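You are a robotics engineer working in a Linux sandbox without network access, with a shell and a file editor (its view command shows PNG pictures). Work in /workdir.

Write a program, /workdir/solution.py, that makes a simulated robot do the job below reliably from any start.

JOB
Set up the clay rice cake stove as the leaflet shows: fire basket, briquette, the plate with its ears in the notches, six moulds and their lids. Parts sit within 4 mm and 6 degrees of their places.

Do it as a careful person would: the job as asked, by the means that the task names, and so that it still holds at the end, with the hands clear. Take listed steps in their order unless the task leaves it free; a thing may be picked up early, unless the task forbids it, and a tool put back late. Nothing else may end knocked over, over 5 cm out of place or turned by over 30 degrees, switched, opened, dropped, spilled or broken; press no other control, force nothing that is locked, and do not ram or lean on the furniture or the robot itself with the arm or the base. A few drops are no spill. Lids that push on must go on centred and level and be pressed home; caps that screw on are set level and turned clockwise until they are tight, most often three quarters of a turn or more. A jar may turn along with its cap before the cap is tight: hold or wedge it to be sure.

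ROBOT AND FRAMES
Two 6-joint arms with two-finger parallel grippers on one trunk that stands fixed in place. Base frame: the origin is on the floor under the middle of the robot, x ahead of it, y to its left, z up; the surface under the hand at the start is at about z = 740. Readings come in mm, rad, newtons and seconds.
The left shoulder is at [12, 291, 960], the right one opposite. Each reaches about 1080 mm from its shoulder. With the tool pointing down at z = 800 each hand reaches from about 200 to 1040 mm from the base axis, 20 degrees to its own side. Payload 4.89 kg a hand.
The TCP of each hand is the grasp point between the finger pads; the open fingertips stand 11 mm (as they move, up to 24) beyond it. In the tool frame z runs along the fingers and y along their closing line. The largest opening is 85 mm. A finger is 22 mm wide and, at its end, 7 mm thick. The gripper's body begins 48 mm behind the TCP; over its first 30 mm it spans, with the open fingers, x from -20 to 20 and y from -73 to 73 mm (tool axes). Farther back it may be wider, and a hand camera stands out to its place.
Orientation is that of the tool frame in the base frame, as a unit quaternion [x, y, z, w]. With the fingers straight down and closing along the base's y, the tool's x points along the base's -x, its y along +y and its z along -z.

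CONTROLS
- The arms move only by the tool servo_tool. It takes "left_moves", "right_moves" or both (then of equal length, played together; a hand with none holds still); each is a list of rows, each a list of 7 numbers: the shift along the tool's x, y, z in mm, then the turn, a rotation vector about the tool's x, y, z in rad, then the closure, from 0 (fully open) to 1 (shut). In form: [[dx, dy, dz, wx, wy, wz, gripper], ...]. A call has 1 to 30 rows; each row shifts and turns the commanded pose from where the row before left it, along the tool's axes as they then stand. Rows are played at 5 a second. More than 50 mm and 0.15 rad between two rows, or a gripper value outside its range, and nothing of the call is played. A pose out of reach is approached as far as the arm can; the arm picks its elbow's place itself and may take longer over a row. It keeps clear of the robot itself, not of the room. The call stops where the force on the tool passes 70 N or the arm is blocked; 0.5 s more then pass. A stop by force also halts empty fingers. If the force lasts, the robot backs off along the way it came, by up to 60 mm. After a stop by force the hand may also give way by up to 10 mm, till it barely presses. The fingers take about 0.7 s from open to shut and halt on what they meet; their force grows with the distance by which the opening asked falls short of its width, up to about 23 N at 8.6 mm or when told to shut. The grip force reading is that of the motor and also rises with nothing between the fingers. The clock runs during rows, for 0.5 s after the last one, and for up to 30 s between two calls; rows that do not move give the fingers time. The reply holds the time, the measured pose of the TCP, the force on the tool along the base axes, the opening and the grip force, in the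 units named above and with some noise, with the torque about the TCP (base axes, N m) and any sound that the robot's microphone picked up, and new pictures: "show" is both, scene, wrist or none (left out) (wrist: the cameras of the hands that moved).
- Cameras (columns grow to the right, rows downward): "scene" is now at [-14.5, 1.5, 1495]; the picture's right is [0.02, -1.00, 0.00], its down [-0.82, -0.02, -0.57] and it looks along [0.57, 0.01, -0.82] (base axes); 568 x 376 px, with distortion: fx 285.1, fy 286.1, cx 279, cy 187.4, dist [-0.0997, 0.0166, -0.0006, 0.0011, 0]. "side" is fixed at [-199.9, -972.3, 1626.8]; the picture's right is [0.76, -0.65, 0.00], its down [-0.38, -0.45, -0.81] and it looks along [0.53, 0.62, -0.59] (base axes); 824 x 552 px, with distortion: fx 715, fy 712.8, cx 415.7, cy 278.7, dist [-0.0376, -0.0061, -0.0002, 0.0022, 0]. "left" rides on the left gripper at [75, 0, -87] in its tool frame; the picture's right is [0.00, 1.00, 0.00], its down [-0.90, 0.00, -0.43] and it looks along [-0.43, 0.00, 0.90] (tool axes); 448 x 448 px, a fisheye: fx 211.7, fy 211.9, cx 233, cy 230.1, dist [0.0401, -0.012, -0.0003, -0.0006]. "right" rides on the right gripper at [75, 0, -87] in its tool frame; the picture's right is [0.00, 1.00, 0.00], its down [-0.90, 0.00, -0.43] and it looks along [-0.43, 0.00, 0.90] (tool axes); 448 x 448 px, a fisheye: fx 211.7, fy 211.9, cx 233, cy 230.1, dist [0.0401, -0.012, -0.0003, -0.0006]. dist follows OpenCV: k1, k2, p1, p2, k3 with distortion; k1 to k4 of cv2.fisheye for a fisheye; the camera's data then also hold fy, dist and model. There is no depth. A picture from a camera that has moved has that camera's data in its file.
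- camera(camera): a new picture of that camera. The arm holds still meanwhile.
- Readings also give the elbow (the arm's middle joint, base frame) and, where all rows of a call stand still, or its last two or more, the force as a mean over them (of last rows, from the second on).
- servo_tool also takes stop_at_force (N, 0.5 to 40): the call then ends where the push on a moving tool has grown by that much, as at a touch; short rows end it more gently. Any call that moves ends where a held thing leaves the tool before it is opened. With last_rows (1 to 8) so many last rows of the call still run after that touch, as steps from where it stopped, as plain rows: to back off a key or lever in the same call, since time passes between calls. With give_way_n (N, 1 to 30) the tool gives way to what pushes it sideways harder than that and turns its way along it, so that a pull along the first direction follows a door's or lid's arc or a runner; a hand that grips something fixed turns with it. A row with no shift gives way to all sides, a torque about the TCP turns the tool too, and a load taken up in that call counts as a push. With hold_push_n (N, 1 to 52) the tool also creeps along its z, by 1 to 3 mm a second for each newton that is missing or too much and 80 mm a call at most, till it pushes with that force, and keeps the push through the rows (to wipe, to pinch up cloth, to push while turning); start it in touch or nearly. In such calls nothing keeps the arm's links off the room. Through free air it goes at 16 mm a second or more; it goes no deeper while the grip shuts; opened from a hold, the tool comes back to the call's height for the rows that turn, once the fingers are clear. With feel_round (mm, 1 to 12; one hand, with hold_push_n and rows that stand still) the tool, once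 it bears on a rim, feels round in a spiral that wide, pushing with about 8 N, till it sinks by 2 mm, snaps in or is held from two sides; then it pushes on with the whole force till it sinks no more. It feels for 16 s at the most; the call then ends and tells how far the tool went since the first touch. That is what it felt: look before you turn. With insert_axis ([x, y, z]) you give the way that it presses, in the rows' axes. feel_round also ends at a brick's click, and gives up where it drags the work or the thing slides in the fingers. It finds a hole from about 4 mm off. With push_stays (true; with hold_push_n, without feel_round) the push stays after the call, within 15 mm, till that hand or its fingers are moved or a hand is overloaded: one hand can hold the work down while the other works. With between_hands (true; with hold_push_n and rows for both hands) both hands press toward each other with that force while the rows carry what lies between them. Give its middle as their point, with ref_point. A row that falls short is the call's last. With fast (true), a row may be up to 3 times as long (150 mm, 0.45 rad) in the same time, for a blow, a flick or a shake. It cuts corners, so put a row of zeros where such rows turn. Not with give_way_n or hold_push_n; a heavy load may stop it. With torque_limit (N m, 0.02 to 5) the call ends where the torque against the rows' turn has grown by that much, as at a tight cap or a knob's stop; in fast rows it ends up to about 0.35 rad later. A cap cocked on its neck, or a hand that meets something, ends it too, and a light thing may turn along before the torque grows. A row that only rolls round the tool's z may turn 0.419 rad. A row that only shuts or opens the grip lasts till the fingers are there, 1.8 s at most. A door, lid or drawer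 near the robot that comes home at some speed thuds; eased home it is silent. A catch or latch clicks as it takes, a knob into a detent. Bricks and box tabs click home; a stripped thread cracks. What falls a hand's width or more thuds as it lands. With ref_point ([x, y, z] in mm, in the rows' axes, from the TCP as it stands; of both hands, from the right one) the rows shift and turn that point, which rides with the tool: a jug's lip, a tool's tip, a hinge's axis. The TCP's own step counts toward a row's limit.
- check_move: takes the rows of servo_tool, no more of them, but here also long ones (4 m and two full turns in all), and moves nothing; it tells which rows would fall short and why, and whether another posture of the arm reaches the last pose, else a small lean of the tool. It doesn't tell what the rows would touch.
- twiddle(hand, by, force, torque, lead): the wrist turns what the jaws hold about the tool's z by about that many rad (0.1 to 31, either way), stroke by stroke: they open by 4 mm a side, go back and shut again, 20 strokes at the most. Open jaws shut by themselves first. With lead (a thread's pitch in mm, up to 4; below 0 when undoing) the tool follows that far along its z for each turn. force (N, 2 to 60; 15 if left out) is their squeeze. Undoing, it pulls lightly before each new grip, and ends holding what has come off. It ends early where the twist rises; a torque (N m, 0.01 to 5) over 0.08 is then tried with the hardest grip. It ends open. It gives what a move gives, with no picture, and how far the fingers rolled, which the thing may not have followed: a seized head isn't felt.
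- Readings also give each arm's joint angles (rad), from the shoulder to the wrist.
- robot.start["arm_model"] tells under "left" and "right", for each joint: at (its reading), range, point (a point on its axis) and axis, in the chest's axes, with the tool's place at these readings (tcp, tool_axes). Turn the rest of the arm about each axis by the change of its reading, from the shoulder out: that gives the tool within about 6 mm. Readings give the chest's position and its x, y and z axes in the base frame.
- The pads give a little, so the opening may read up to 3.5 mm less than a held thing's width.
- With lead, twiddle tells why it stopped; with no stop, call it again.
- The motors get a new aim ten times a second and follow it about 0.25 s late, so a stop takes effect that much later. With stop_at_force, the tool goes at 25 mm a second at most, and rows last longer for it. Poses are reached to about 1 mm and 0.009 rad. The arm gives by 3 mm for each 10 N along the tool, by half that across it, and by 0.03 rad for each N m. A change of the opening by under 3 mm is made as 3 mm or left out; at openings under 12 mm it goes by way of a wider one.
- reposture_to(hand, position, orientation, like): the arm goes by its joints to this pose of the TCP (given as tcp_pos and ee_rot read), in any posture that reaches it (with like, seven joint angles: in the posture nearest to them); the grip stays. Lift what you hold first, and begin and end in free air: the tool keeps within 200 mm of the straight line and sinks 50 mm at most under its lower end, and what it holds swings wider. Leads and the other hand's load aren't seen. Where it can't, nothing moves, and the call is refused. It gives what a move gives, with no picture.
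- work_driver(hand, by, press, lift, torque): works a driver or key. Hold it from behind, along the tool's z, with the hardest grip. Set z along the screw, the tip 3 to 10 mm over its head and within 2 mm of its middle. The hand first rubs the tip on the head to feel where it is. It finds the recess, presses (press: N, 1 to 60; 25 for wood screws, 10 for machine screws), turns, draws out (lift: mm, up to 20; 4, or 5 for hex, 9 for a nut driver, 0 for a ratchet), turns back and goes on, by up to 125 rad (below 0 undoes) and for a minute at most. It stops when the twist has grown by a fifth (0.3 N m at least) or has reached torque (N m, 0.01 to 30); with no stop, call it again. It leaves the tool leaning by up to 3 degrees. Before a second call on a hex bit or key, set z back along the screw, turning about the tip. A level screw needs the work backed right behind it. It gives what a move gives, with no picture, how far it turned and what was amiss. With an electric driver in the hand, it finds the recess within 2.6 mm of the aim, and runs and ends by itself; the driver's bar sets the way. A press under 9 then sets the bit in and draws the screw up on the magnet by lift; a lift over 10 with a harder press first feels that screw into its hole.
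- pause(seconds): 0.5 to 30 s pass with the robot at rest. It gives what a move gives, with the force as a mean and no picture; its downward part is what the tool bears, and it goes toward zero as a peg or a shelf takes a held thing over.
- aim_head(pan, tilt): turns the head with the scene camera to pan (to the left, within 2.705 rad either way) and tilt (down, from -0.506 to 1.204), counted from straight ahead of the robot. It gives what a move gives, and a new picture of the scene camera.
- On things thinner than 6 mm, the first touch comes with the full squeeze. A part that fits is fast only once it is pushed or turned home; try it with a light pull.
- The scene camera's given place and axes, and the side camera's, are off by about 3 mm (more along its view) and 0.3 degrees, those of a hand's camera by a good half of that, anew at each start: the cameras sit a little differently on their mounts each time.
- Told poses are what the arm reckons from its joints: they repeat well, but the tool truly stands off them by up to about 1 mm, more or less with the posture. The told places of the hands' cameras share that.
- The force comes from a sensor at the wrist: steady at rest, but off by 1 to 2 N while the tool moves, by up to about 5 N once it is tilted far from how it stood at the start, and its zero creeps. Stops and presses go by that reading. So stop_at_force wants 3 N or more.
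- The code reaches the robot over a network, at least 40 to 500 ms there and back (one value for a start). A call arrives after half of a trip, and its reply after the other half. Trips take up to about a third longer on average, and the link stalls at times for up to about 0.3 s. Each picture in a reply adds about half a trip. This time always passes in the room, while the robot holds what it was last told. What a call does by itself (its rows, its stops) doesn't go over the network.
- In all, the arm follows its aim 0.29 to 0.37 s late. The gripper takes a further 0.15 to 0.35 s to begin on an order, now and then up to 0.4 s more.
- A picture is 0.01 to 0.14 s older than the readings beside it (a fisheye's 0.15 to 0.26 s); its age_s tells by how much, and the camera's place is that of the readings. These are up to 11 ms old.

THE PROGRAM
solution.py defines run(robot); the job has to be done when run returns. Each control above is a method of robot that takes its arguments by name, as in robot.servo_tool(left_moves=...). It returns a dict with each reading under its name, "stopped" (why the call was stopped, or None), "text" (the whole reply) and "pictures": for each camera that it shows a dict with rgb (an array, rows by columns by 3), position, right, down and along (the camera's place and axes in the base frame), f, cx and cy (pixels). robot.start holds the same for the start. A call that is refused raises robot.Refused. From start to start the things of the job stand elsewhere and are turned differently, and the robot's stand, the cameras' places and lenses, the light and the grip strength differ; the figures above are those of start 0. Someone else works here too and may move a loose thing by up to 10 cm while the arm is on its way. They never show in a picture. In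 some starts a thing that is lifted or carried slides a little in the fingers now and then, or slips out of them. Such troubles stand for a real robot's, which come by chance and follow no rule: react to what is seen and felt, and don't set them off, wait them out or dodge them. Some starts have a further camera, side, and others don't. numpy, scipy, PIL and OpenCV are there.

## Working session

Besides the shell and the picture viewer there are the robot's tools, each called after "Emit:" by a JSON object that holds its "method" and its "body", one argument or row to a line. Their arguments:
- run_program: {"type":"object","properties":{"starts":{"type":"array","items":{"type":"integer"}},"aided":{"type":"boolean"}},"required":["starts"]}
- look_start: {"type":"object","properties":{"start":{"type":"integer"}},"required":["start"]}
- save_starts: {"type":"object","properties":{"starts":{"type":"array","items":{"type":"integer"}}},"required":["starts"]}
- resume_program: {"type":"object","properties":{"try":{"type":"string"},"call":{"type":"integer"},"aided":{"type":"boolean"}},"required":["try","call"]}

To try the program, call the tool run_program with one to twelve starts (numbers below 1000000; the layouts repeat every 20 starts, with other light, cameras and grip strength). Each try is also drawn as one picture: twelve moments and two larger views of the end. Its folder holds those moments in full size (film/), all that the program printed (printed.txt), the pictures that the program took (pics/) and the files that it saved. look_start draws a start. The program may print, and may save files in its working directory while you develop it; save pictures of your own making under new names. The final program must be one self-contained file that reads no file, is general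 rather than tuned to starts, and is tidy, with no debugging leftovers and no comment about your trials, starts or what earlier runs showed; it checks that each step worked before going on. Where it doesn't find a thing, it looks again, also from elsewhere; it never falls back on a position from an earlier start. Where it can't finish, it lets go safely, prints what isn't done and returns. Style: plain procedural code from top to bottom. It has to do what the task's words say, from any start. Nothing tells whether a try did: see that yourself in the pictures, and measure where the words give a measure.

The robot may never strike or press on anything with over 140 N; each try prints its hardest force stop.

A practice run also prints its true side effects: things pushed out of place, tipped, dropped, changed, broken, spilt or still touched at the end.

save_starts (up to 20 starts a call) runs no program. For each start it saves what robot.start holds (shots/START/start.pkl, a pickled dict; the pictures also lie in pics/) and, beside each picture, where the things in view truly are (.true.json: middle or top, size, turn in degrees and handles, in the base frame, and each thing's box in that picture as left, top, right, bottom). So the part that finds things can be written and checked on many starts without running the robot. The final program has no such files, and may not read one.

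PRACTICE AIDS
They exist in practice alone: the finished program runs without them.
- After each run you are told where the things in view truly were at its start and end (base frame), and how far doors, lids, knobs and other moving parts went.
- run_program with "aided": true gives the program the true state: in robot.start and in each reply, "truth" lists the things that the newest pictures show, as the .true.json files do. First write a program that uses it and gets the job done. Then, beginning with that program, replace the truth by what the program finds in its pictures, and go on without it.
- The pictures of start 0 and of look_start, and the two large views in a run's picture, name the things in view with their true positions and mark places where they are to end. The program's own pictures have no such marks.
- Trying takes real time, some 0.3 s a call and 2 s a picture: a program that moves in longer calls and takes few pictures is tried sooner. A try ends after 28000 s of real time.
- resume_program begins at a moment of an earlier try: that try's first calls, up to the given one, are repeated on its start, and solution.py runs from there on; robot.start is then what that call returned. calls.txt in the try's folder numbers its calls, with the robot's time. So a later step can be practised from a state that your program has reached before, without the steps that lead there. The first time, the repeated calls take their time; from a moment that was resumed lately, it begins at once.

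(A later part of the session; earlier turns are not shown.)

View /workdir/runs/019_start102/film.png

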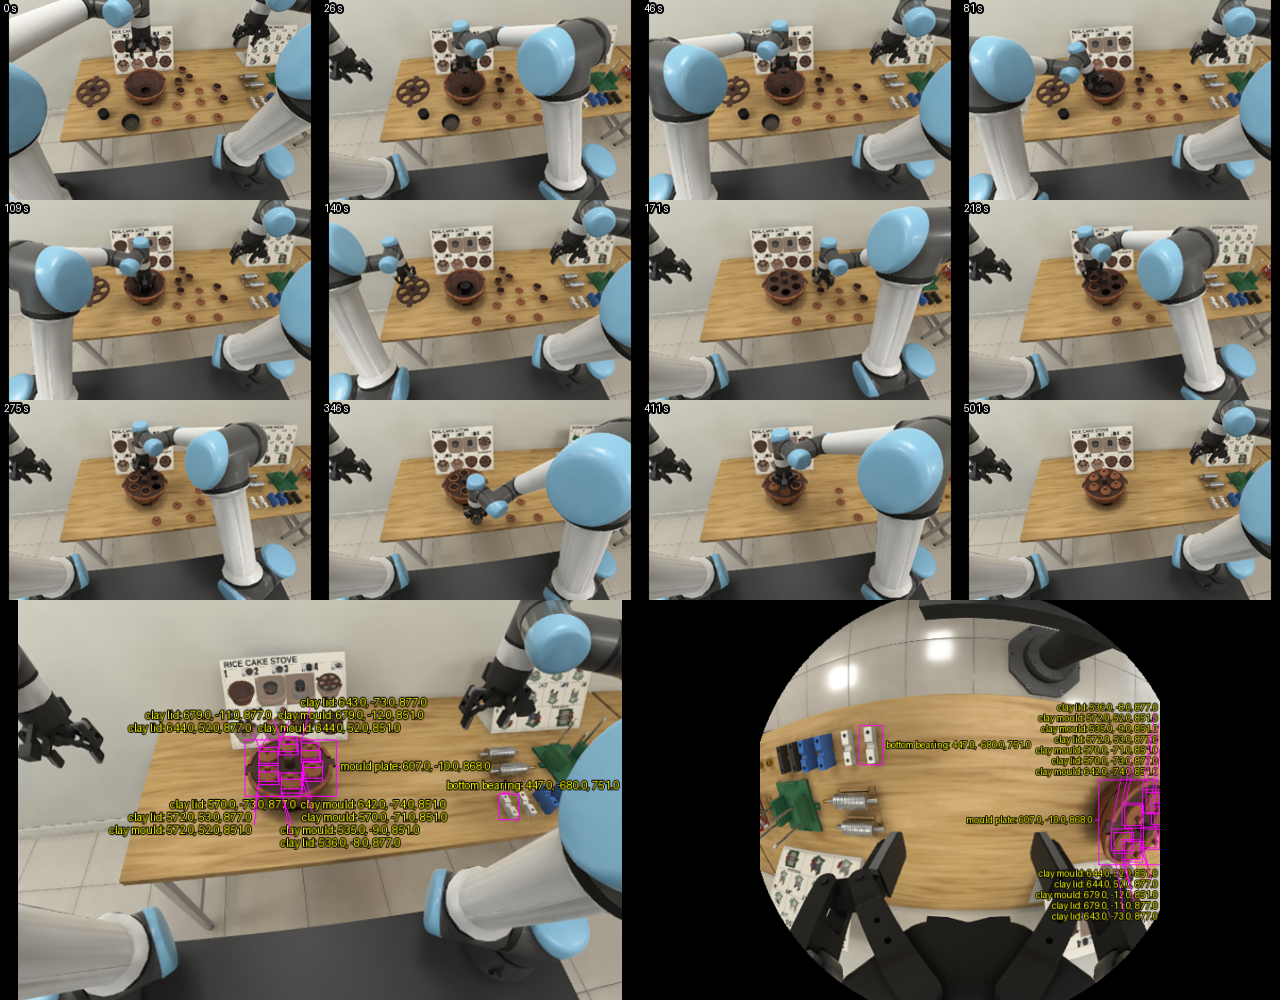

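Emit:
{"method": "run_program", "body": {
  "starts": [131,132,133,134,135,136,137,138,139,140]
}}

```text
start 131: the program ran to its end; ended at 497 s after 258 calls; force stops 0; side effects: none; picture: runs/020_start131/film.png
truly, at the start (base frame, mm): fire basket middle [281.0, 233.0, 757.0], turned 89.0 degrees; charcoal briquette middle [272.0, 56.0, 762.0], turned 37.0 degrees; mould plate middle [489.0, 371.0, 765.0], turned 95.0 degrees; clay mould middle [582.0, -130.0, 755.0], turned -89.0 degrees; clay lid middle [360.0, -136.0, 757.0], turned -90.0 degrees; clay mould middle [643.0, -230.0, 755.0], turned -167.0 degrees; clay lid middle [325.0, -229.0, 757.0], turned 128.0 degrees; clay mould middle [738.0, -206.0, 755.0], turned 154.0 degrees; clay lid middle [542.0, -358.0, 757.0], turned 66.0 degrees; clay mould middle [504.0, -187.0, 755.0], turned 6.0 degrees; clay lid middle [287.0, -30.0, 757.0], turned -91.0 degrees; clay mould middle [420.0, -297.0, 755.0], turned 118.0 degrees; clay lid middle [276.0, -138.0, 757.0], turned -10.0 degrees; clay mould middle [420.0, -422.0, 755.0], turned -115.0 degrees; clay lid middle [289.0, -367.0, 757.0], turned 14.0 degrees; clay brazier middle [457.0, 40.0, 799.0], turned -90.0 degrees
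truly, at the end (base frame, mm): fire basket middle [457.0, 41.0, 801.0], turned 133.0 degrees; charcoal briquette middle [457.0, 40.0, 810.0], turned 7.0 degrees; mould plate middle [457.0, 39.0, 868.0], turned 90.0 degrees; clay mould middle [493.0, 103.0, 851.0], turned -44.0 degrees; clay lid middle [422.0, 102.0, 877.0], turned -136.0 degrees; clay mould middle [530.0, 40.0, 851.0], turned 164.0 degrees; clay lid middle [530.0, 40.0, 877.0], turned 128.0 degrees; clay mould middle [493.0, -22.0, 851.0], turned -178.0 degrees; clay lid middle [494.0, -23.0, 877.0], turned 80.0 degrees; clay mould middle [422.0, 101.0, 851.0], turned -104.0 degrees; clay lid middle [494.0, 103.0, 877.0], turned -106.0 degrees; clay mould middle [386.0, 40.0, 851.0], turned 150.0 degrees; clay lid middle [387.0, 41.0, 877.0], turned 3.0 degrees; clay mould middle [421.0, -22.0, 851.0], turned -55.0 degrees; clay lid middle [422.0, -22.0, 877.0], turned 15.0 degrees; plain roller middle [509.0, -700.0, 770.0], turned 180.0 degrees
The stove is set up.

start 132: the program ran to its end; ended at 586 s after 294 calls; force stops 0; side effects: none; picture: runs/020_start132/film.png
truly, at the start (base frame, mm): fire basket middle [355.0, 189.0, 757.0], turned 74.0 degrees; charcoal briquette middle [326.0, 30.0, 762.0], turned 86.0 degrees; mould plate middle [566.0, 342.0, 765.0], turned -85.0 degrees; clay mould middle [669.0, -174.0, 755.0], turned -106.0 degrees; clay lid middle [443.0, -149.0, 757.0], turned -87.0 degrees; clay mould middle [739.0, -352.0, 755.0], turned -136.0 degrees; clay lid middle [344.0, -97.0, 757.0], turned 148.0 degrees; clay mould middle [807.0, -243.0, 755.0], turned 97.0 degrees; clay lid middle [353.0, -185.0, 757.0], turned -7.0 degrees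; clay mould middle [545.0, -176.0, 755.0], turned -78.0 degrees; clay lid middle [353.0, -336.0, 757.0], turned -122.0 degrees; clay mould middle [445.0, -265.0, 755.0], turned -65.0 degrees; clay lid middle [493.0, -437.0, 757.0], turned 146.0 degrees; clay mould middle [655.0, -319.0, 755.0], turned -3.0 degrees; clay lid middle [537.0, -287.0, 757.0], turned 124.0 degrees; clay brazier middle [557.0, 40.0, 799.0], turned -90.0 degrees
truly, at the end (base frame, mm): fire basket middle [557.0, 41.0, 801.0], turned 72.0 degrees; charcoal briquette middle [557.0, 41.0, 810.0], turned 56.0 degrees; mould plate middle [557.0, 41.0, 868.0], turned -90.0 degrees; clay mould middle [521.0, 103.0, 851.0], turned -166.0 degrees; clay lid middle [522.0, 102.0, 877.0], turned -87.0 degrees; clay mould middle [522.0, -23.0, 851.0], turned 136.0 degrees; clay lid middle [594.0, 102.0, 877.0], turned 148.0 degrees; clay mould middle [630.0, 40.0, 851.0], turned 7.0 degrees; clay lid middle [486.0, 42.0, 877.0], turned 7.0 degrees; clay mould middle [594.0, -22.0, 851.0], turned 120.0 degrees; clay lid middle [522.0, -22.0, 877.0], turned -128.0 degrees; clay mould middle [594.0, 104.0, 851.0], turned -34.0 degrees; clay lid middle [593.0, -21.0, 877.0], turned 160.0 degrees; clay mould middle [485.0, 41.0, 851.0], turned 27.0 degrees; clay lid middle [630.0, 40.0, 877.0], turned 123.0 degrees; bottom bearing middle [397.0, -630.0, 751.0], turned -90.0 degrees
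The mould has slipped out of the hand; looking for it.
The stove is set up.

start 133: the program ran to its end; ended at 547 s after 260 calls; force stops 0; side effects: none; picture: runs/020_start133/film.png
truly, at the start (base frame, mm): fire basket middle [271.0, 262.0, 757.0], turned -74.0 degrees; charcoal briquette middle [274.0, 106.0, 762.0], turned -117.0 degrees; mould plate middle [478.0, 383.0, 765.0], turned -94.0 degrees; clay mould middle [549.0, -147.0, 755.0], turned -84.0 degrees; clay lid middle [309.0, -368.0, 757.0], turned 89.0 degrees; clay mould middle [399.0, -427.0, 755.0], turned 151.0 degrees; clay lid middle [687.0, -195.0, 757.0], turned 124.0 degrees; clay mould middle [701.0, -320.0, 755.0], turned -146.0 degrees; clay lid middle [514.0, -382.0, 757.0], turned -23.0 degrees; clay mould middle [435.0, -134.0, 755.0], turned -80.0 degrees; clay lid middle [232.0, -284.0, 757.0], turned -78.0 degrees; clay mould middle [528.0, -257.0, 755.0], turned -113.0 degrees; clay lid middle [259.0, -74.0, 757.0], turned 175.0 degrees; clay mould middle [399.0, -317.0, 755.0], turned -24.0 degrees; clay lid middle [278.0, -177.0, 757.0], turned 14.0 degrees; clay brazier middle [457.0, 40.0, 799.0], turned -90.0 degrees
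truly, at the end (base frame, mm): fire basket middle [457.0, 40.0, 801.0], turned -14.0 degrees; charcoal briquette middle [457.0, 40.0, 810.0], turned -132.0 degrees; mould plate middle [457.0, 40.0, 868.0], turned -90.0 degrees; clay mould middle [494.0, 103.0, 851.0], turned -55.0 degrees; clay lid middle [493.0, -22.0, 877.0], turned 104.0 degrees; clay mould middle [493.0, -23.0, 851.0], turned 91.0 degrees; clay lid middle [386.0, 42.0, 877.0], turned 62.0 degrees; clay mould middle [420.0, -21.0, 851.0], turned -71.0 degrees; clay lid middle [421.0, -23.0, 877.0], turned -20.0 degrees; clay mould middle [422.0, 102.0, 851.0], turned 144.0 degrees; clay lid middle [530.0, 37.0, 877.0], turned -153.0 degrees; clay mould middle [385.0, 42.0, 851.0], turned -85.0 degrees; clay lid middle [421.0, 102.0, 877.0], turned 174.0 degrees; clay mould middle [530.0, 38.0, 851.0], turned -52.0 degrees; clay lid middle [494.0, 102.0, 877.0], turned 13.0 degrees; plain roller middle [509.0, -700.0, 770.0], turned 180.0 degrees
The stove is set up.

start 134: the program ran to its end; ended at 472 s after 255 calls; force stops 0; side effects: none; picture: runs/020_start134/film.png
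truly, at the start (base frame, mm): fire basket middle [329.0, 238.0, 757.0], turned -13.0 degrees; charcoal briquette middle [325.0, 68.0, 762.0], turned 68.0 degrees; mould plate middle [546.0, 339.0, 765.0], turned -85.0 degrees; clay mould middle [729.0, -259.0, 755.0], turned -145.0 degrees; clay lid middle [309.0, -105.0, 757.0], turned -116.0 degrees; clay mould middle [506.0, -354.0, 755.0], turned 79.0 degrees; clay lid middle [381.0, -280.0, 757.0], turned 77.0 degrees; clay mould middle [686.0, -390.0, 755.0], turned -35.0 degrees; clay lid middle [286.0, -350.0, 757.0], turned 150.0 degrees; clay mould middle [515.0, -137.0, 755.0], turned -96.0 degrees; clay lid middle [298.0, -250.0, 757.0], turned 76.0 degrees; clay mould middle [659.0, -159.0, 755.0], turned -2.0 degrees; clay lid middle [560.0, -252.0, 757.0], turned 91.0 degrees; clay mould middle [471.0, -262.0, 755.0], turned -118.0 degrees; clay lid middle [396.0, -366.0, 757.0], turned 91.0 degrees; clay brazier middle [507.0, 40.0, 799.0], turned -90.0 degrees
truly, at the end (base frame, mm): fire basket middle [509.0, 41.0, 801.0], turned 0.0 degrees; charcoal briquette middle [506.0, 40.0, 810.0], turned 97.0 degrees; mould plate middle [507.0, 40.0, 868.0], turned -90.0 degrees; clay mould middle [580.0, 40.0, 851.0], turned -174.0 degrees; clay lid middle [472.0, 103.0, 877.0], turned -114.0 degrees; clay mould middle [471.0, -21.0, 851.0], turned 169.0 degrees; clay lid middle [579.0, 41.0, 877.0], turned 77.0 degrees; clay mould middle [543.0, -23.0, 851.0], turned -95.0 degrees; clay lid middle [471.0, -21.0, 877.0], turned 150.0 degrees; clay mould middle [471.0, 102.0, 851.0], turned 114.0 degrees; clay lid middle [435.0, 40.0, 877.0], turned 75.0 degrees; clay mould middle [544.0, 103.0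, 851.0], turned 28.0 degrees; clay lid middle [543.0, 103.0, 877.0], turned 91.0 degrees; clay mould middle [436.0, 41.0, 851.0], turned -73.0 degrees; clay lid middle [544.0, -22.0, 877.0], turned 92.0 degrees; bottom bearing middle [347.0, -630.0, 751.0], turned -90.0 degrees
The stove is set up.

start 135: the program ran to its end; ended at 447 s after 260 calls; force stops 0; side effects: none; picture: runs/020_start135/film.png
truly, at the start (base frame, mm): fire basket middle [271.0, 157.0, 757.0], turned -93.0 degrees; charcoal briquette middle [236.0, 53.0, 762.0], turned 23.0 degrees; mould plate middle [453.0, 341.0, 765.0], turned 3.0 degrees; clay mould middle [572.0, -209.0, 755.0], turned 96.0 degrees; clay lid middle [477.0, -278.0, 757.0], turned 94.0 degrees; clay mould middle [601.0, -500.0, 755.0], turned -111.0 degrees; clay lid middle [350.0, -214.0, 757.0], turned 8.0 degrees; clay mould middle [551.0, -376.0, 755.0], turned -7.0 degrees; clay lid middle [361.0, -434.0, 757.0], turned -124.0 degrees; clay mould middle [456.0, -192.0, 755.0], turned -89.0 degrees; clay lid middle [284.0, -113.0, 757.0], turned -2.0 degrees; clay mould middle [690.0, -254.0, 755.0], turned 1.0 degrees; clay lid middle [257.0, -187.0, 757.0], turned -88.0 degrees; clay mould middle [386.0, -325.0, 755.0], turned -6.0 degrees; clay lid middle [276.0, -325.0, 757.0], turned -172.0 degrees; leaflet middle [745.0, 18.0, 873.0], turned -96.0 degrees
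truly, at the end (base frame, mm): fire basket middle [458.0, -11.0, 801.0], turned -78.0 degrees; charcoal briquette middle [456.0, -10.0, 810.0], turned 23.0 degrees; mould plate middle [457.0, -10.0, 868.0], turned 90.0 degrees; clay mould middle [494.0, 53.0, 851.0], turned 126.0 degrees; clay lid middle [386.0, -10.0, 877.0], turned 109.0 degrees; clay mould middle [422.0, -72.0, 851.0], turned -51.0 degrees; clay lid middle [421.0, 52.0, 877.0], turned 8.0 degrees; clay mould middle [493.0, -74.0, 851.0], turned -98.0 degrees; clay lid middle [494.0, -72.0, 877.0], turned -138.0 degrees; clay mould middle [422.0, 51.0, 851.0], turned 121.0 degrees; clay lid middle [493.0, 52.0, 877.0], turned -36.0 degrees; clay mould middle [386.0, -10.0, 851.0], turned -27.0 degrees; clay lid middle [530.0, -10.0, 877.0], turned -103.0 degrees; clay mould middle [530.0, -10.0, 851.0], turned -37.0 degrees; clay lid middle [421.0, -72.0, 877.0], turned -171.0 degrees; plain roller middle [509.0, -750.0, 770.0], turned 180.0 degrees
The stove is set up.

start 136: the program ran to its end; ended at 480 s after 255 calls; force stops 0; side effects: none; picture: runs/020_start136/film.png
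truly, at the start (base frame, mm): fire basket middle [350.0, 267.0, 757.0], turned 97.0 degrees; charcoal briquette middle [313.0, 122.0, 762.0], turned -154.0 degrees; mould plate middle [544.0, 355.0, 765.0], turned -86.0 degrees; clay mould middle [499.0, -145.0, 755.0], turned 83.0 degrees; clay lid middle [420.0, -133.0, 757.0], turned -93.0 degrees; clay mould middle [594.0, -227.0, 755.0], turned -86.0 degrees; clay lid middle [407.0, -215.0, 757.0], turned -91.0 degrees; clay mould middle [676.0, -406.0, 755.0], turned -6.0 degrees; clay lid middle [333.0, -353.0, 757.0], turned 171.0 degrees; clay mould middle [751.0, -228.0, 755.0], turned -40.0 degrees; clay lid middle [316.0, -23.0, 757.0], turned 159.0 degrees; clay mould middle [506.0, -235.0, 755.0], turned 149.0 degrees; clay lid middle [314.0, -146.0, 757.0], turned 157.0 degrees; clay mould middle [442.0, -334.0, 755.0], turned 133.0 degrees; clay lid middle [304.0, -260.0, 757.0], turned -160.0 degrees; clay brazier middle [507.0, 40.0, 799.0], turned -90.0 degrees
truly, at the end (base frame, mm): fire basket middle [507.0, 40.0, 801.0], turned 97.0 degrees; charcoal briquette middle [507.0, 41.0, 810.0], turned -154.0 degrees; mould plate middle [507.0, 40.0, 868.0], turned -90.0 degrees; clay mould middle [472.0, 102.0, 851.0], turned -68.0 degrees; clay lid middle [472.0, 103.0, 877.0], turned -153.0 degrees; clay mould middle [435.0, 41.0, 851.0], turned -58.0 degrees; clay lid middle [580.0, 40.0, 877.0], turned -106.0 degrees; clay mould middle [543.0, -24.0, 851.0], turned -67.0 degrees; clay lid middle [543.0, -22.0, 877.0], turned 170.0 degrees; clay mould middle [580.0, 40.0, 851.0], turned -129.0 degrees; clay lid middle [544.0, 102.0, 877.0], turned 160.0 degrees; clay mould middle [544.0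, 102.0, 851.0], turned 180.0 degrees; clay lid middle [436.0, 42.0, 877.0], turned 172.0 degrees; clay mould middle [471.0, -22.0, 851.0], turned -154.0 degrees; clay lid middle [471.0, -22.0, 877.0], turned -162.0 degrees; bottom bearing middle [347.0, -630.0, 751.0], turned -90.0 degrees
The stove is set up.

start 137: the program ran to its end; ended at 431 s after 254 calls; force stops 0; side effects: none; picture: runs/020_start137/film.png
truly, at the start (base frame, mm): fire basket middle [375.0, 201.0, 757.0], turned -79.0 degrees; charcoal briquette middle [351.0, -36.0, 762.0], turned 1.0 degrees; mould plate middle [593.0, 358.0, 765.0], turned -92.0 degrees; clay mould middle [675.0, -166.0, 755.0], turned 91.0 degrees; clay lid middle [436.0, -341.0, 757.0], turned -86.0 degrees; clay mould middle [834.0, -335.0, 755.0], turned 122.0 degrees; clay lid middle [431.0, -220.0, 757.0], turned -83.0 degrees; clay mould middle [696.0, -302.0, 755.0], turned -84.0 degrees; clay lid middle [551.0, -414.0, 757.0], turned 41.0 degrees; clay mould middle [370.0, 67.0, 755.0], turned -154.0 degrees; clay lid middle [585.0, -203.0, 757.0], turned -90.0 degrees; clay mould middle [456.0, -133.0, 755.0], turned -99.0 degrees; clay lid middle [353.0, -136.0, 757.0], turned 81.0 degrees; clay mould middle [454.0, -436.0, 755.0], turned 108.0 degrees; clay lid middle [350.0, -343.0, 757.0], turned 140.0 degrees; clay brazier middle [557.0, 40.0, 799.0], turned -90.0 degrees
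truly, at the end (base frame, mm): fire basket middle [558.0, 40.0, 801.0], turned -79.0 degrees; charcoal briquette middle [557.0, 39.0, 810.0], turned -15.0 degrees; mould plate middle [557.0, 40.0, 868.0], turned -90.0 degrees; clay mould middle [485.0, 40.0, 851.0], turned 121.0 degrees; clay lid middle [486.0, 40.0, 877.0], turned -85.0 degrees; clay mould middle [522.0, -22.0, 851.0], turned -163.0 degrees; clay lid middle [630.0, 40.0, 877.0], turned -97.0 degrees; clay mould middle [629.0, 39.0, 851.0], turned -113.0 degrees; clay lid middle [593.0, -21.0, 877.0], turned 42.0 degrees; clay mould middle [521.0, 101.0, 851.0], turned 162.0 degrees; clay lid middle [522.0, 102.0, 877.0], turned -89.0 degrees; clay mould middle [595.0, 101.0, 851.0], turned -114.0 degrees; clay lid middle [594.0, 102.0, 877.0], turned 81.0 degrees; clay mould middle [593.0, -23.0, 851.0], turned 47.0 degrees; clay lid middle [523.0, -23.0, 877.0], turned 140.0 degrees; bottom bearing middle [397.0, -630.0, 751.0], turned -90.0 degrees
The stove is set up.

start 138: the program ran to its end; ended at 542 s after 259 calls; force stops 0; side effects: none; picture: runs/020_start138/film.png
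truly, at the start (base frame, mm): fire basket middle [406.0, 424.0, 757.0], turned 29.0 degrees; charcoal briquette middle [414.0, 168.0, 762.0], turned -128.0 degrees; mould plate middle [624.0, 503.0, 765.0], turned 178.0 degrees; clay mould middle [631.0, -362.0, 755.0], turned -164.0 degrees; clay lid middle [487.0, -60.0, 757.0], turned -101.0 degrees; clay mould middle [705.0, -42.0, 755.0], turned -26.0 degrees; clay lid middle [579.0, -50.0, 757.0], turned -3.0 degrees; clay mould middle [800.0, -272.0, 755.0], turned -165.0 degrees; clay lid middle [595.0, -168.0, 757.0], turned -126.0 degrees; clay mould middle [408.0, -79.0, 755.0], turned 91.0 degrees; clay lid middle [364.0, 74.0, 757.0], turned 175.0 degrees; clay mould middle [692.0, -182.0, 755.0], turned 60.0 degrees; clay lid middle [376.0, -227.0, 757.0], turned -95.0 degrees; clay mould middle [477.0, -284.0, 755.0], turned -136.0 degrees; clay lid middle [470.0, -165.0, 757.0], turned 174.0 degrees; clay brazier middle [607.0, 140.0, 799.0], turned -90.0 degrees
truly, at the end (base frame, mm): fire basket middle [608.0, 139.0, 801.0], turned 29.0 degrees; charcoal briquette middle [608.0, 140.0, 810.0], turned -174.0 degrees; mould plate middle [608.0, 141.0, 868.0], turned 89.0 degrees; clay mould middle [643.0, 78.0, 851.0], turned -133.0 degrees; clay lid middle [645.0, 203.0, 877.0], turned -103.0 degrees; clay mould middle [573.0, 202.0, 851.0], turned -148.0 degrees; clay lid middle [573.0, 202.0, 877.0], turned -79.0 degrees; clay mould middle [571.0, 78.0, 851.0], turned 121.0 degrees; clay lid middle [680.0, 140.0, 877.0], turned -143.0 degrees; clay mould middle [645.0, 203.0, 851.0], turned 120.0 degrees; clay lid middle [536.0, 142.0, 877.0], turned -172.0 degrees; clay mould middle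 [535.0, 142.0, 851.0], turned 88.0 degrees; clay lid middle [643.0, 78.0, 877.0], turned -81.0 degrees; clay mould middle [680.0, 140.0, 851.0], turned -166.0 degrees; clay lid middle [571.0, 78.0, 877.0], turned 172.0 degrees; bottom bearing middle [447.0, -530.0, 751.0], turned -90.0 degrees
The stove is set up.

start 139: the program ran to its end; ended at 495 s after 269 calls; force stops 0; side effects: none; picture: runs/020_start139/film.png
truly, at the start (base frame, mm): fire basket middle [272.0, 266.0, 757.0], turned -90.0 degrees; charcoal briquette middle [274.0, 136.0, 762.0], turned -137.0 degrees; mould plate middle [402.0, 447.0, 765.0], turned 179.0 degrees; clay mould middle [553.0, -81.0, 755.0], turned -90.0 degrees; clay lid middle [350.0, -79.0, 757.0], turned -91.0 degrees; clay mould middle [497.0, -265.0, 755.0], turned 171.0 degrees; clay lid middle [311.0, -187.0, 757.0], turned -77.0 degrees; clay mould middle [685.0, -339.0, 755.0], turned 93.0 degrees; clay lid middle [368.0, -373.0, 757.0], turned -140.0 degrees; clay mould middle [563.0, -177.0, 755.0], turned 83.0 degrees; clay lid middle [452.0, -106.0, 757.0], turned 125.0 degrees; clay mould middle [452.0, -190.0, 755.0], turned -90.0 degrees; clay lid middle [358.0, -278.0, 757.0], turned -7.0 degrees; clay mould middle [567.0, -413.0, 755.0], turned 109.0 degrees; clay lid middle [255.0, -87.0, 757.0], turned 133.0 degrees; clay brazier middle [457.0, 90.0, 799.0], turned -90.0 degrees
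truly, at the end (base frame, mm): fire basket middle [457.0, 91.0, 801.0], turned -30.0 degrees; charcoal briquette middle [457.0, 90.0, 810.0], turned -137.0 degrees; mould plate middle [457.0, 91.0, 868.0], turned 90.0 degrees; clay mould middle [422.0, 152.0, 851.0], turned 104.0 degrees; clay lid middle [494.0, 153.0, 877.0], turned -136.0 degrees; clay mould middle [530.0, 90.0, 851.0], turned 140.0 degrees; clay lid middle [530.0, 91.0, 877.0], turned -93.0 degrees; clay mould middle [421.0, 27.0, 851.0], turned 2.0 degrees; clay lid middle [494.0, 28.0, 877.0], turned -122.0 degrees; clay mould middle [386.0, 91.0, 851.0], turned 113.0 degrees; clay lid middle [423.0, 152.0, 877.0], turned 35.0 degrees; clay mould middle [494.0, 153.0, 851.0], turned -16.0 degrees; clay lid middle [421.0, 28.0, 877.0], turned -8.0 degrees; clay mould middle [493.0, 27.0, 851.0], turned 49.0 degrees; clay lid middle [386.0, 92.0, 877.0], turned 147.0 degrees; plain roller middle [509.0, -650.0, 770.0], turned 180.0 degrees
The basket has slipped out of the hand; looking for it.
The stove is set up.

start 140: the program ran to its end; ended at 434 s after 256 calls; force stops 0; side effects: none; picture: runs/020_start140/film.png
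truly, at the start (base frame, mm): fire basket middle [378.0, 242.0, 757.0], turned -103.0 degrees; charcoal briquette middle [383.0, 62.0, 762.0], turned 4.0 degrees; mould plate middle [577.0, 322.0, 765.0], turned -89.0 degrees; clay mould middle [673.0, -140.0, 755.0], turned -42.0 degrees; clay lid middle [463.0, -154.0, 757.0], turned -112.0 degrees; clay mould middle [650.0, -242.0, 755.0], turned -85.0 degrees; clay lid middle [592.0, -335.0, 757.0], turned 75.0 degrees; clay mould middle [698.0, -401.0, 755.0], turned 21.0 degrees; clay lid middle [518.0, -420.0, 757.0], turned 179.0 degrees; clay mould middle [569.0, -150.0, 755.0], turned -78.0 degrees; clay lid middle [347.0, -42.0, 757.0], turned 73.0 degrees; clay mould middle [573.0, -229.0, 755.0], turned -90.0 degrees; clay lid middle [412.0, -270.0, 757.0], turned 94.0 degrees; clay mould middle [433.0, -407.0, 755.0], turned 29.0 degrees; clay lid middle [362.0, -182.0, 757.0], turned 177.0 degrees; clay brazier middle [557.0, 40.0, 799.0], turned -90.0 degrees
truly, at the end (base frame, mm): fire basket middle [557.0, 41.0, 801.0], turned -103.0 degrees; charcoal briquette middle [557.0, 40.0, 810.0], turned 5.0 degrees; mould plate middle [557.0, 40.0, 868.0], turned -90.0 degrees; clay mould middle [521.0, 102.0, 851.0], turned -72.0 degrees; clay lid middle [593.0, 103.0, 877.0], turned -111.0 degrees; clay mould middle [486.0, 40.0, 851.0], turned -56.0 degrees; clay lid middle [593.0, -23.0, 877.0], turned 75.0 degrees; clay mould middle [593.0, -23.0, 851.0], turned -56.0 degrees; clay lid middle [522.0, -23.0, 877.0], turned 179.0 degrees; clay mould middle [593.0, 103.0, 851.0], turned -122.0 degrees; clay lid middle [521.0, 102.0, 877.0], turned 73.0 degrees; clay mould middle [629.0,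 40.0, 851.0], turned -120.0 degrees; clay lid middle [485.0, 40.0, 877.0], turned 95.0 degrees; clay mould middle [521.0, -23.0, 851.0], turned 88.0 degrees; clay lid middle [629.0, 40.0, 877.0], turned 177.0 degrees; bottom bearing middle [397.0, -630.0, 751.0], turned -90.0 degrees
The stove is set up.
```

```bash
cd /workdir && cat > dev/ends3.py <<'E'
import numpy as np
R={131:((457,40),(457,41),(457,40),(457,39,90),[493,103,530,40,493,-22,422,101,386,40,421,-22],[422,102,530,40,494,-23,494,103,387,41,422,-22]),
132:((557,40),(557,41),(557,41),(557,41,-90),[521,103,522,-23,630,40,594,-22,594,104,485,41],[522,102,594,102,486,42,522,-22,593,-21,630,40]),
133:((457,40),(457,40),(457,40),(457,40,-90),[494,103,493,-23,420,-21,422,102,385,42,530,38],[493,-22,386,42,421,-23,530,37,421,102,494,102]),
134:((507,40),(509,41),(506,40),(507,40,-90),[580,40,471,-21,543,-23,471,102,544,103,436,41],[472,103,579,41,471,-21,435,40,543,103,544,-22]),
135:((457,-10),(458,-11),(456,-10),(457,-10,90),[494,53,422,-72,493,-74,422,51,386,-10,530,-10],[386,-10,421,52,494,-72,493,52,530,-10,421,-72]),
136:((507,40),(507,40),(507,41),(507,40,-90),[472,102,435,41,543,-24,580,40,544,102,471,-22],[472,103,580,40,543,-22,544,102,436,42,471,-22]),
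137:((557,40),(558,40),(557,39),(557,40,-90),[485,40,522,-22,629,39,521,101,595,101,593,-23],[486,40,630,40,593,-21,522,102,594,102,523,-23]),
138:((607,140),(608,139),(608,140),(608,141,89),[643,78,573,202,571,78,645,203,535,142,680,140],[645,203,573,202,680,140,536,142,643,78,571,78]),
139:((457,90),(457,91),(457,90),(457,91,90),[422,152,530,90,421,27,386,91,494,153,493,27],[494,153,530,91,494,28,423,152,421,28,386,92]),
140:((557,40),(557,41),(557,40),(557,40,-90),[521,102,486,40,593,-23,593,103,629,40,521,-23],[593,103,593,-23,522,-23,521,102,485,40,629,40])}
a=np.radians(np.arange(6)*60); H=72.2*np.c_[np.cos(a),np.sin(a)]
for k,(b,ba,br,p,m,l) in R.items():
    b=np.array(b); m=np.reshape(m,(6,2)); l=np.reshape(l,(6,2)); d=lambda P,Q: np.linalg.norm(P[:,None]-Q,axis=2).min(0).max()
    print(k,'basket %.1f'%np.hypot(*(ba-b)),'briq %.1f'%np.hypot(*(br-b)) if br else 'briq n/a','plate %.1f turn %d'%(np.hypot(*(p[:2]-b)),abs(abs(p[2])-90)),'moulds %.1f lids %.1f lid-on-mould %.1f'%(d(m,H+b),d(l,H+b),d(l,m)))
E
python3 dev/ends3.py; md5sum solution.py runs/019_start101/solution.py runs/020_start140/solution.py; grep -n "#" solution.py | cut -c1-150; python3 - <<'E'
import ast,re
s=open('/workdir/solution.py').read(); t=ast.parse(s)
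names=[n.name for n in t.body if isinstance(n,(ast.FunctionDef,ast.ClassDef))]+[x.id for n in t.body if isinstance(n,ast.Assign) for tt in n.targets for x in ast.walk(tt) if isinstance(x,ast.Name)]
print('unused:',[n for n in names if len(re.findall(r'\b'+n+r'\b',s))<2])
E
ls runs/020_start139/film
```

```text
131 basket 1.0 briq 0.0 plate 1.0 turn 0 moulds 1.9 lids 2.4 lid-on-mould 1.4
132 basket 1.0 briq 1.0 plate 1.0 turn 0 moulds 1.7 lids 2.3 lid-on-mould 2.0
133 basket 0.0 briq 0.0 plate 0.0 turn 0 moulds 2.2 lids 3.1 lid-on-mould 2.2
134 basket 2.2 briq 1.0 plate 0.0 turn 0 moulds 1.6 lids 1.5 lid-on-mould 1.4
135 basket 1.4 briq 1.0 plate 0.0 turn 0 moulds 1.9 lids 1.2 lid-on-mould 2.2
136 basket 0.0 briq 1.0 plate 0.0 turn 0 moulds 1.5 lids 2.3 lid-on-mould 2.0
137 basket 1.0 briq 1.0 plate 0.0 turn 0 moulds 2.4 lids 2.2 lid-on-mould 2.0
138 basket 1.4 briq 1.0 plate 1.4 turn 1 moulds 2.2 lids 2.3 lid-on-mould 1.0
139 basket 1.0 briq 0.0 plate 1.0 turn 0 moulds 1.6 lids 2.3 lid-on-mould 1.4
140 basket 1.0 briq 0.0 plate 0.0 turn 0 moulds 1.2 lids 1.2 lid-on-mould 1.0
89aee1c7fb123be05b73102af5852f54  solution.py
89aee1c7fb123be05b73102af5852f54  runs/019_start101/solution.py
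89aee1c7fb123be05b73102af5852f54  runs/020_start140/solution.py
19:# Half sections of the parts: radius, height over the foot, colour of the face up to the next corner.
44:# ---------------------------------------------------------------- poses
97:# ---------------------------------------------------------------- shapes of the parts
230:# ---------------------------------------------------------------- shape of the hand
255:# ---------------------------------------------------------------- pictures
257:CAMERA = shift(75, 0, -87) @ turn(y=-25.6) @ turn(z=90)  # a hand's camera in the tool frame
335:# ---------------------------------------------------------------- locating a part by its edges
337:# How far a pose may be off: three shifts and three turns.
445:# ---------------------------------------------------------------- finding parts
447:# How a standing part looks from above: the height of its face, and rings on it with their colours.
456:# The least share of its edges, of its colours and of its outline that has to show.
650:# ---------------------------------------------------------------- the table top
696:# ---------------------------------------------------------------- moving the arms
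698:DOWN = turn(y=180)  # the tool pointing down
778:# ---------------------------------------------------------------- room round the hand
870:    # The arm cuts corners, so it rests for a row above each end of the way.
916:# ---------------------------------------------------------------- keeping track of the parts
972:    # What goes on top is aimed between this part's middle and the middle of its seat.
989:        on_leaflet = ground_at(job["ground"], "room", place) < -55  # the map's fringe may hold real parts
1029:        found.append((pose, quality - 0.25))  # the basket's own edges lend some support to any guess
1049:    if 70 < out < 200 and height < 250:  # a part may hide under the brazier's overhang
1098:# ---------------------------------------------------------------- the brazier
1190:# ---------------------------------------------------------------- choosing a grip
1192:# Where the fingers meet a part (radius, height, lean of the wall), its width there, the openings for
1193:# taking it and letting it go, how deep the tips go, and between which tilts of the part the grip serves.
1202:# A part that touches higher than this above its seat has met a rim.
1204:# A part that is let go on the table with less tilt than this falls back on its foot.
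1207:UPRIGHT = 25.0  # a part that leans more is first stood on the table
1302:# ---------------------------------------------------------------- taking and placing
1440:# ---------------------------------------------------------------- the job
1500:        "opening": dict.fromkeys(hands, FULL_OPENING),  # as last asked
1501:        "mount": {},  # each hand camera's error, once measured
1502:        "hand": "left",  # the one at work
1503:        "load": None,  # what it holds
1505:        "parts": [],  # the brazier first
1506:        "headroom": SHAPES["plate"]["height"],  # of the tallest loose part
1507:        "suspects": [],  # places where a missing part may be
1508:        "tried": [],  # grips that failed
unused: ['run']
00_0s.png
01_25s.png
02_43s.png
03_92s.png
04_115s.png
05_138s.png
06_183s.png
07_218s.png
08_277s.png
09_343s.png
10_408s.png
11_495s.png
```

View /workdir/runs/020_start139/film.png

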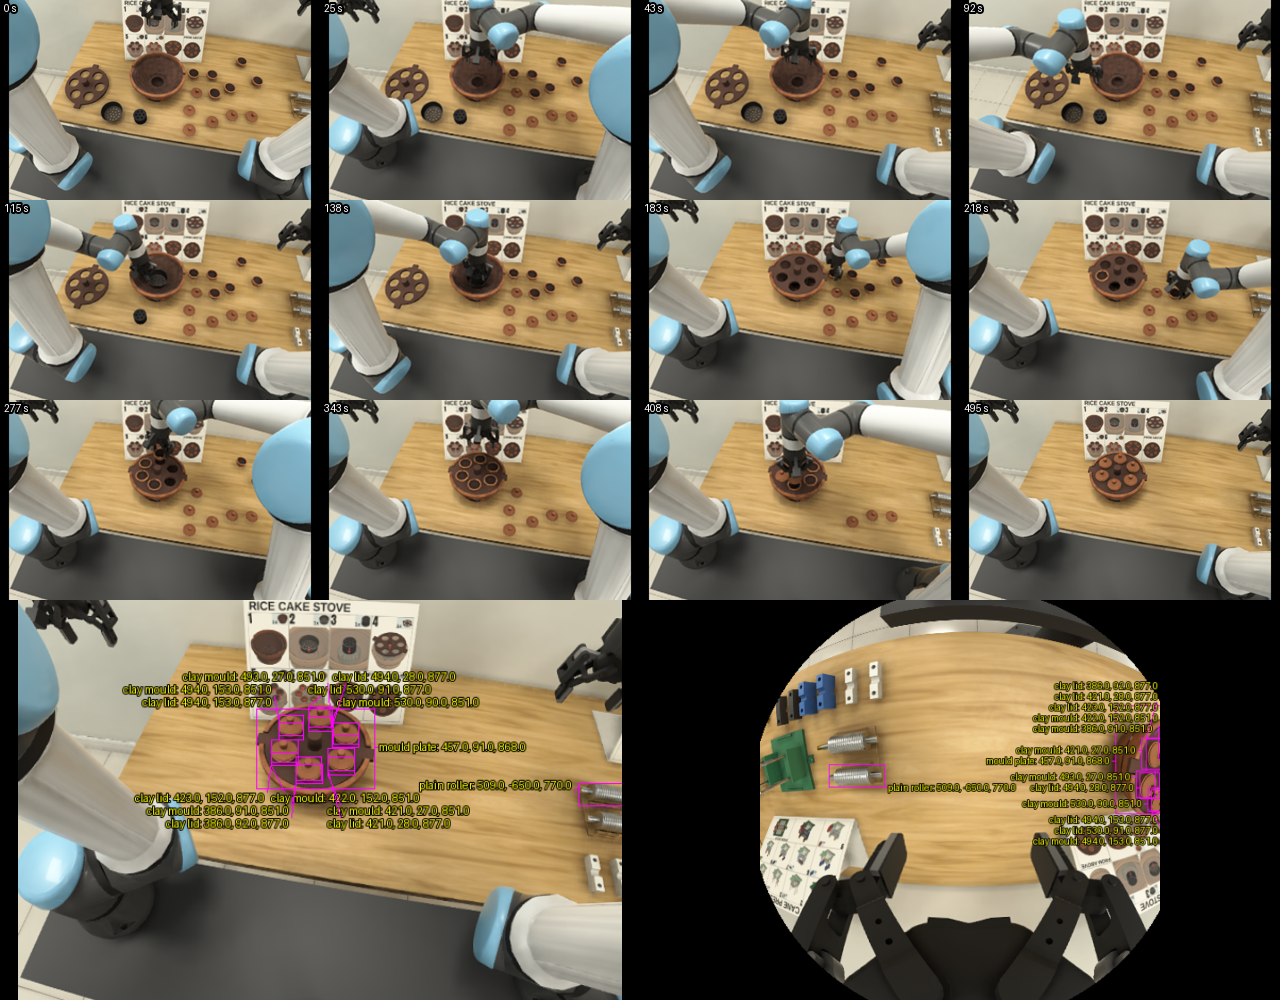

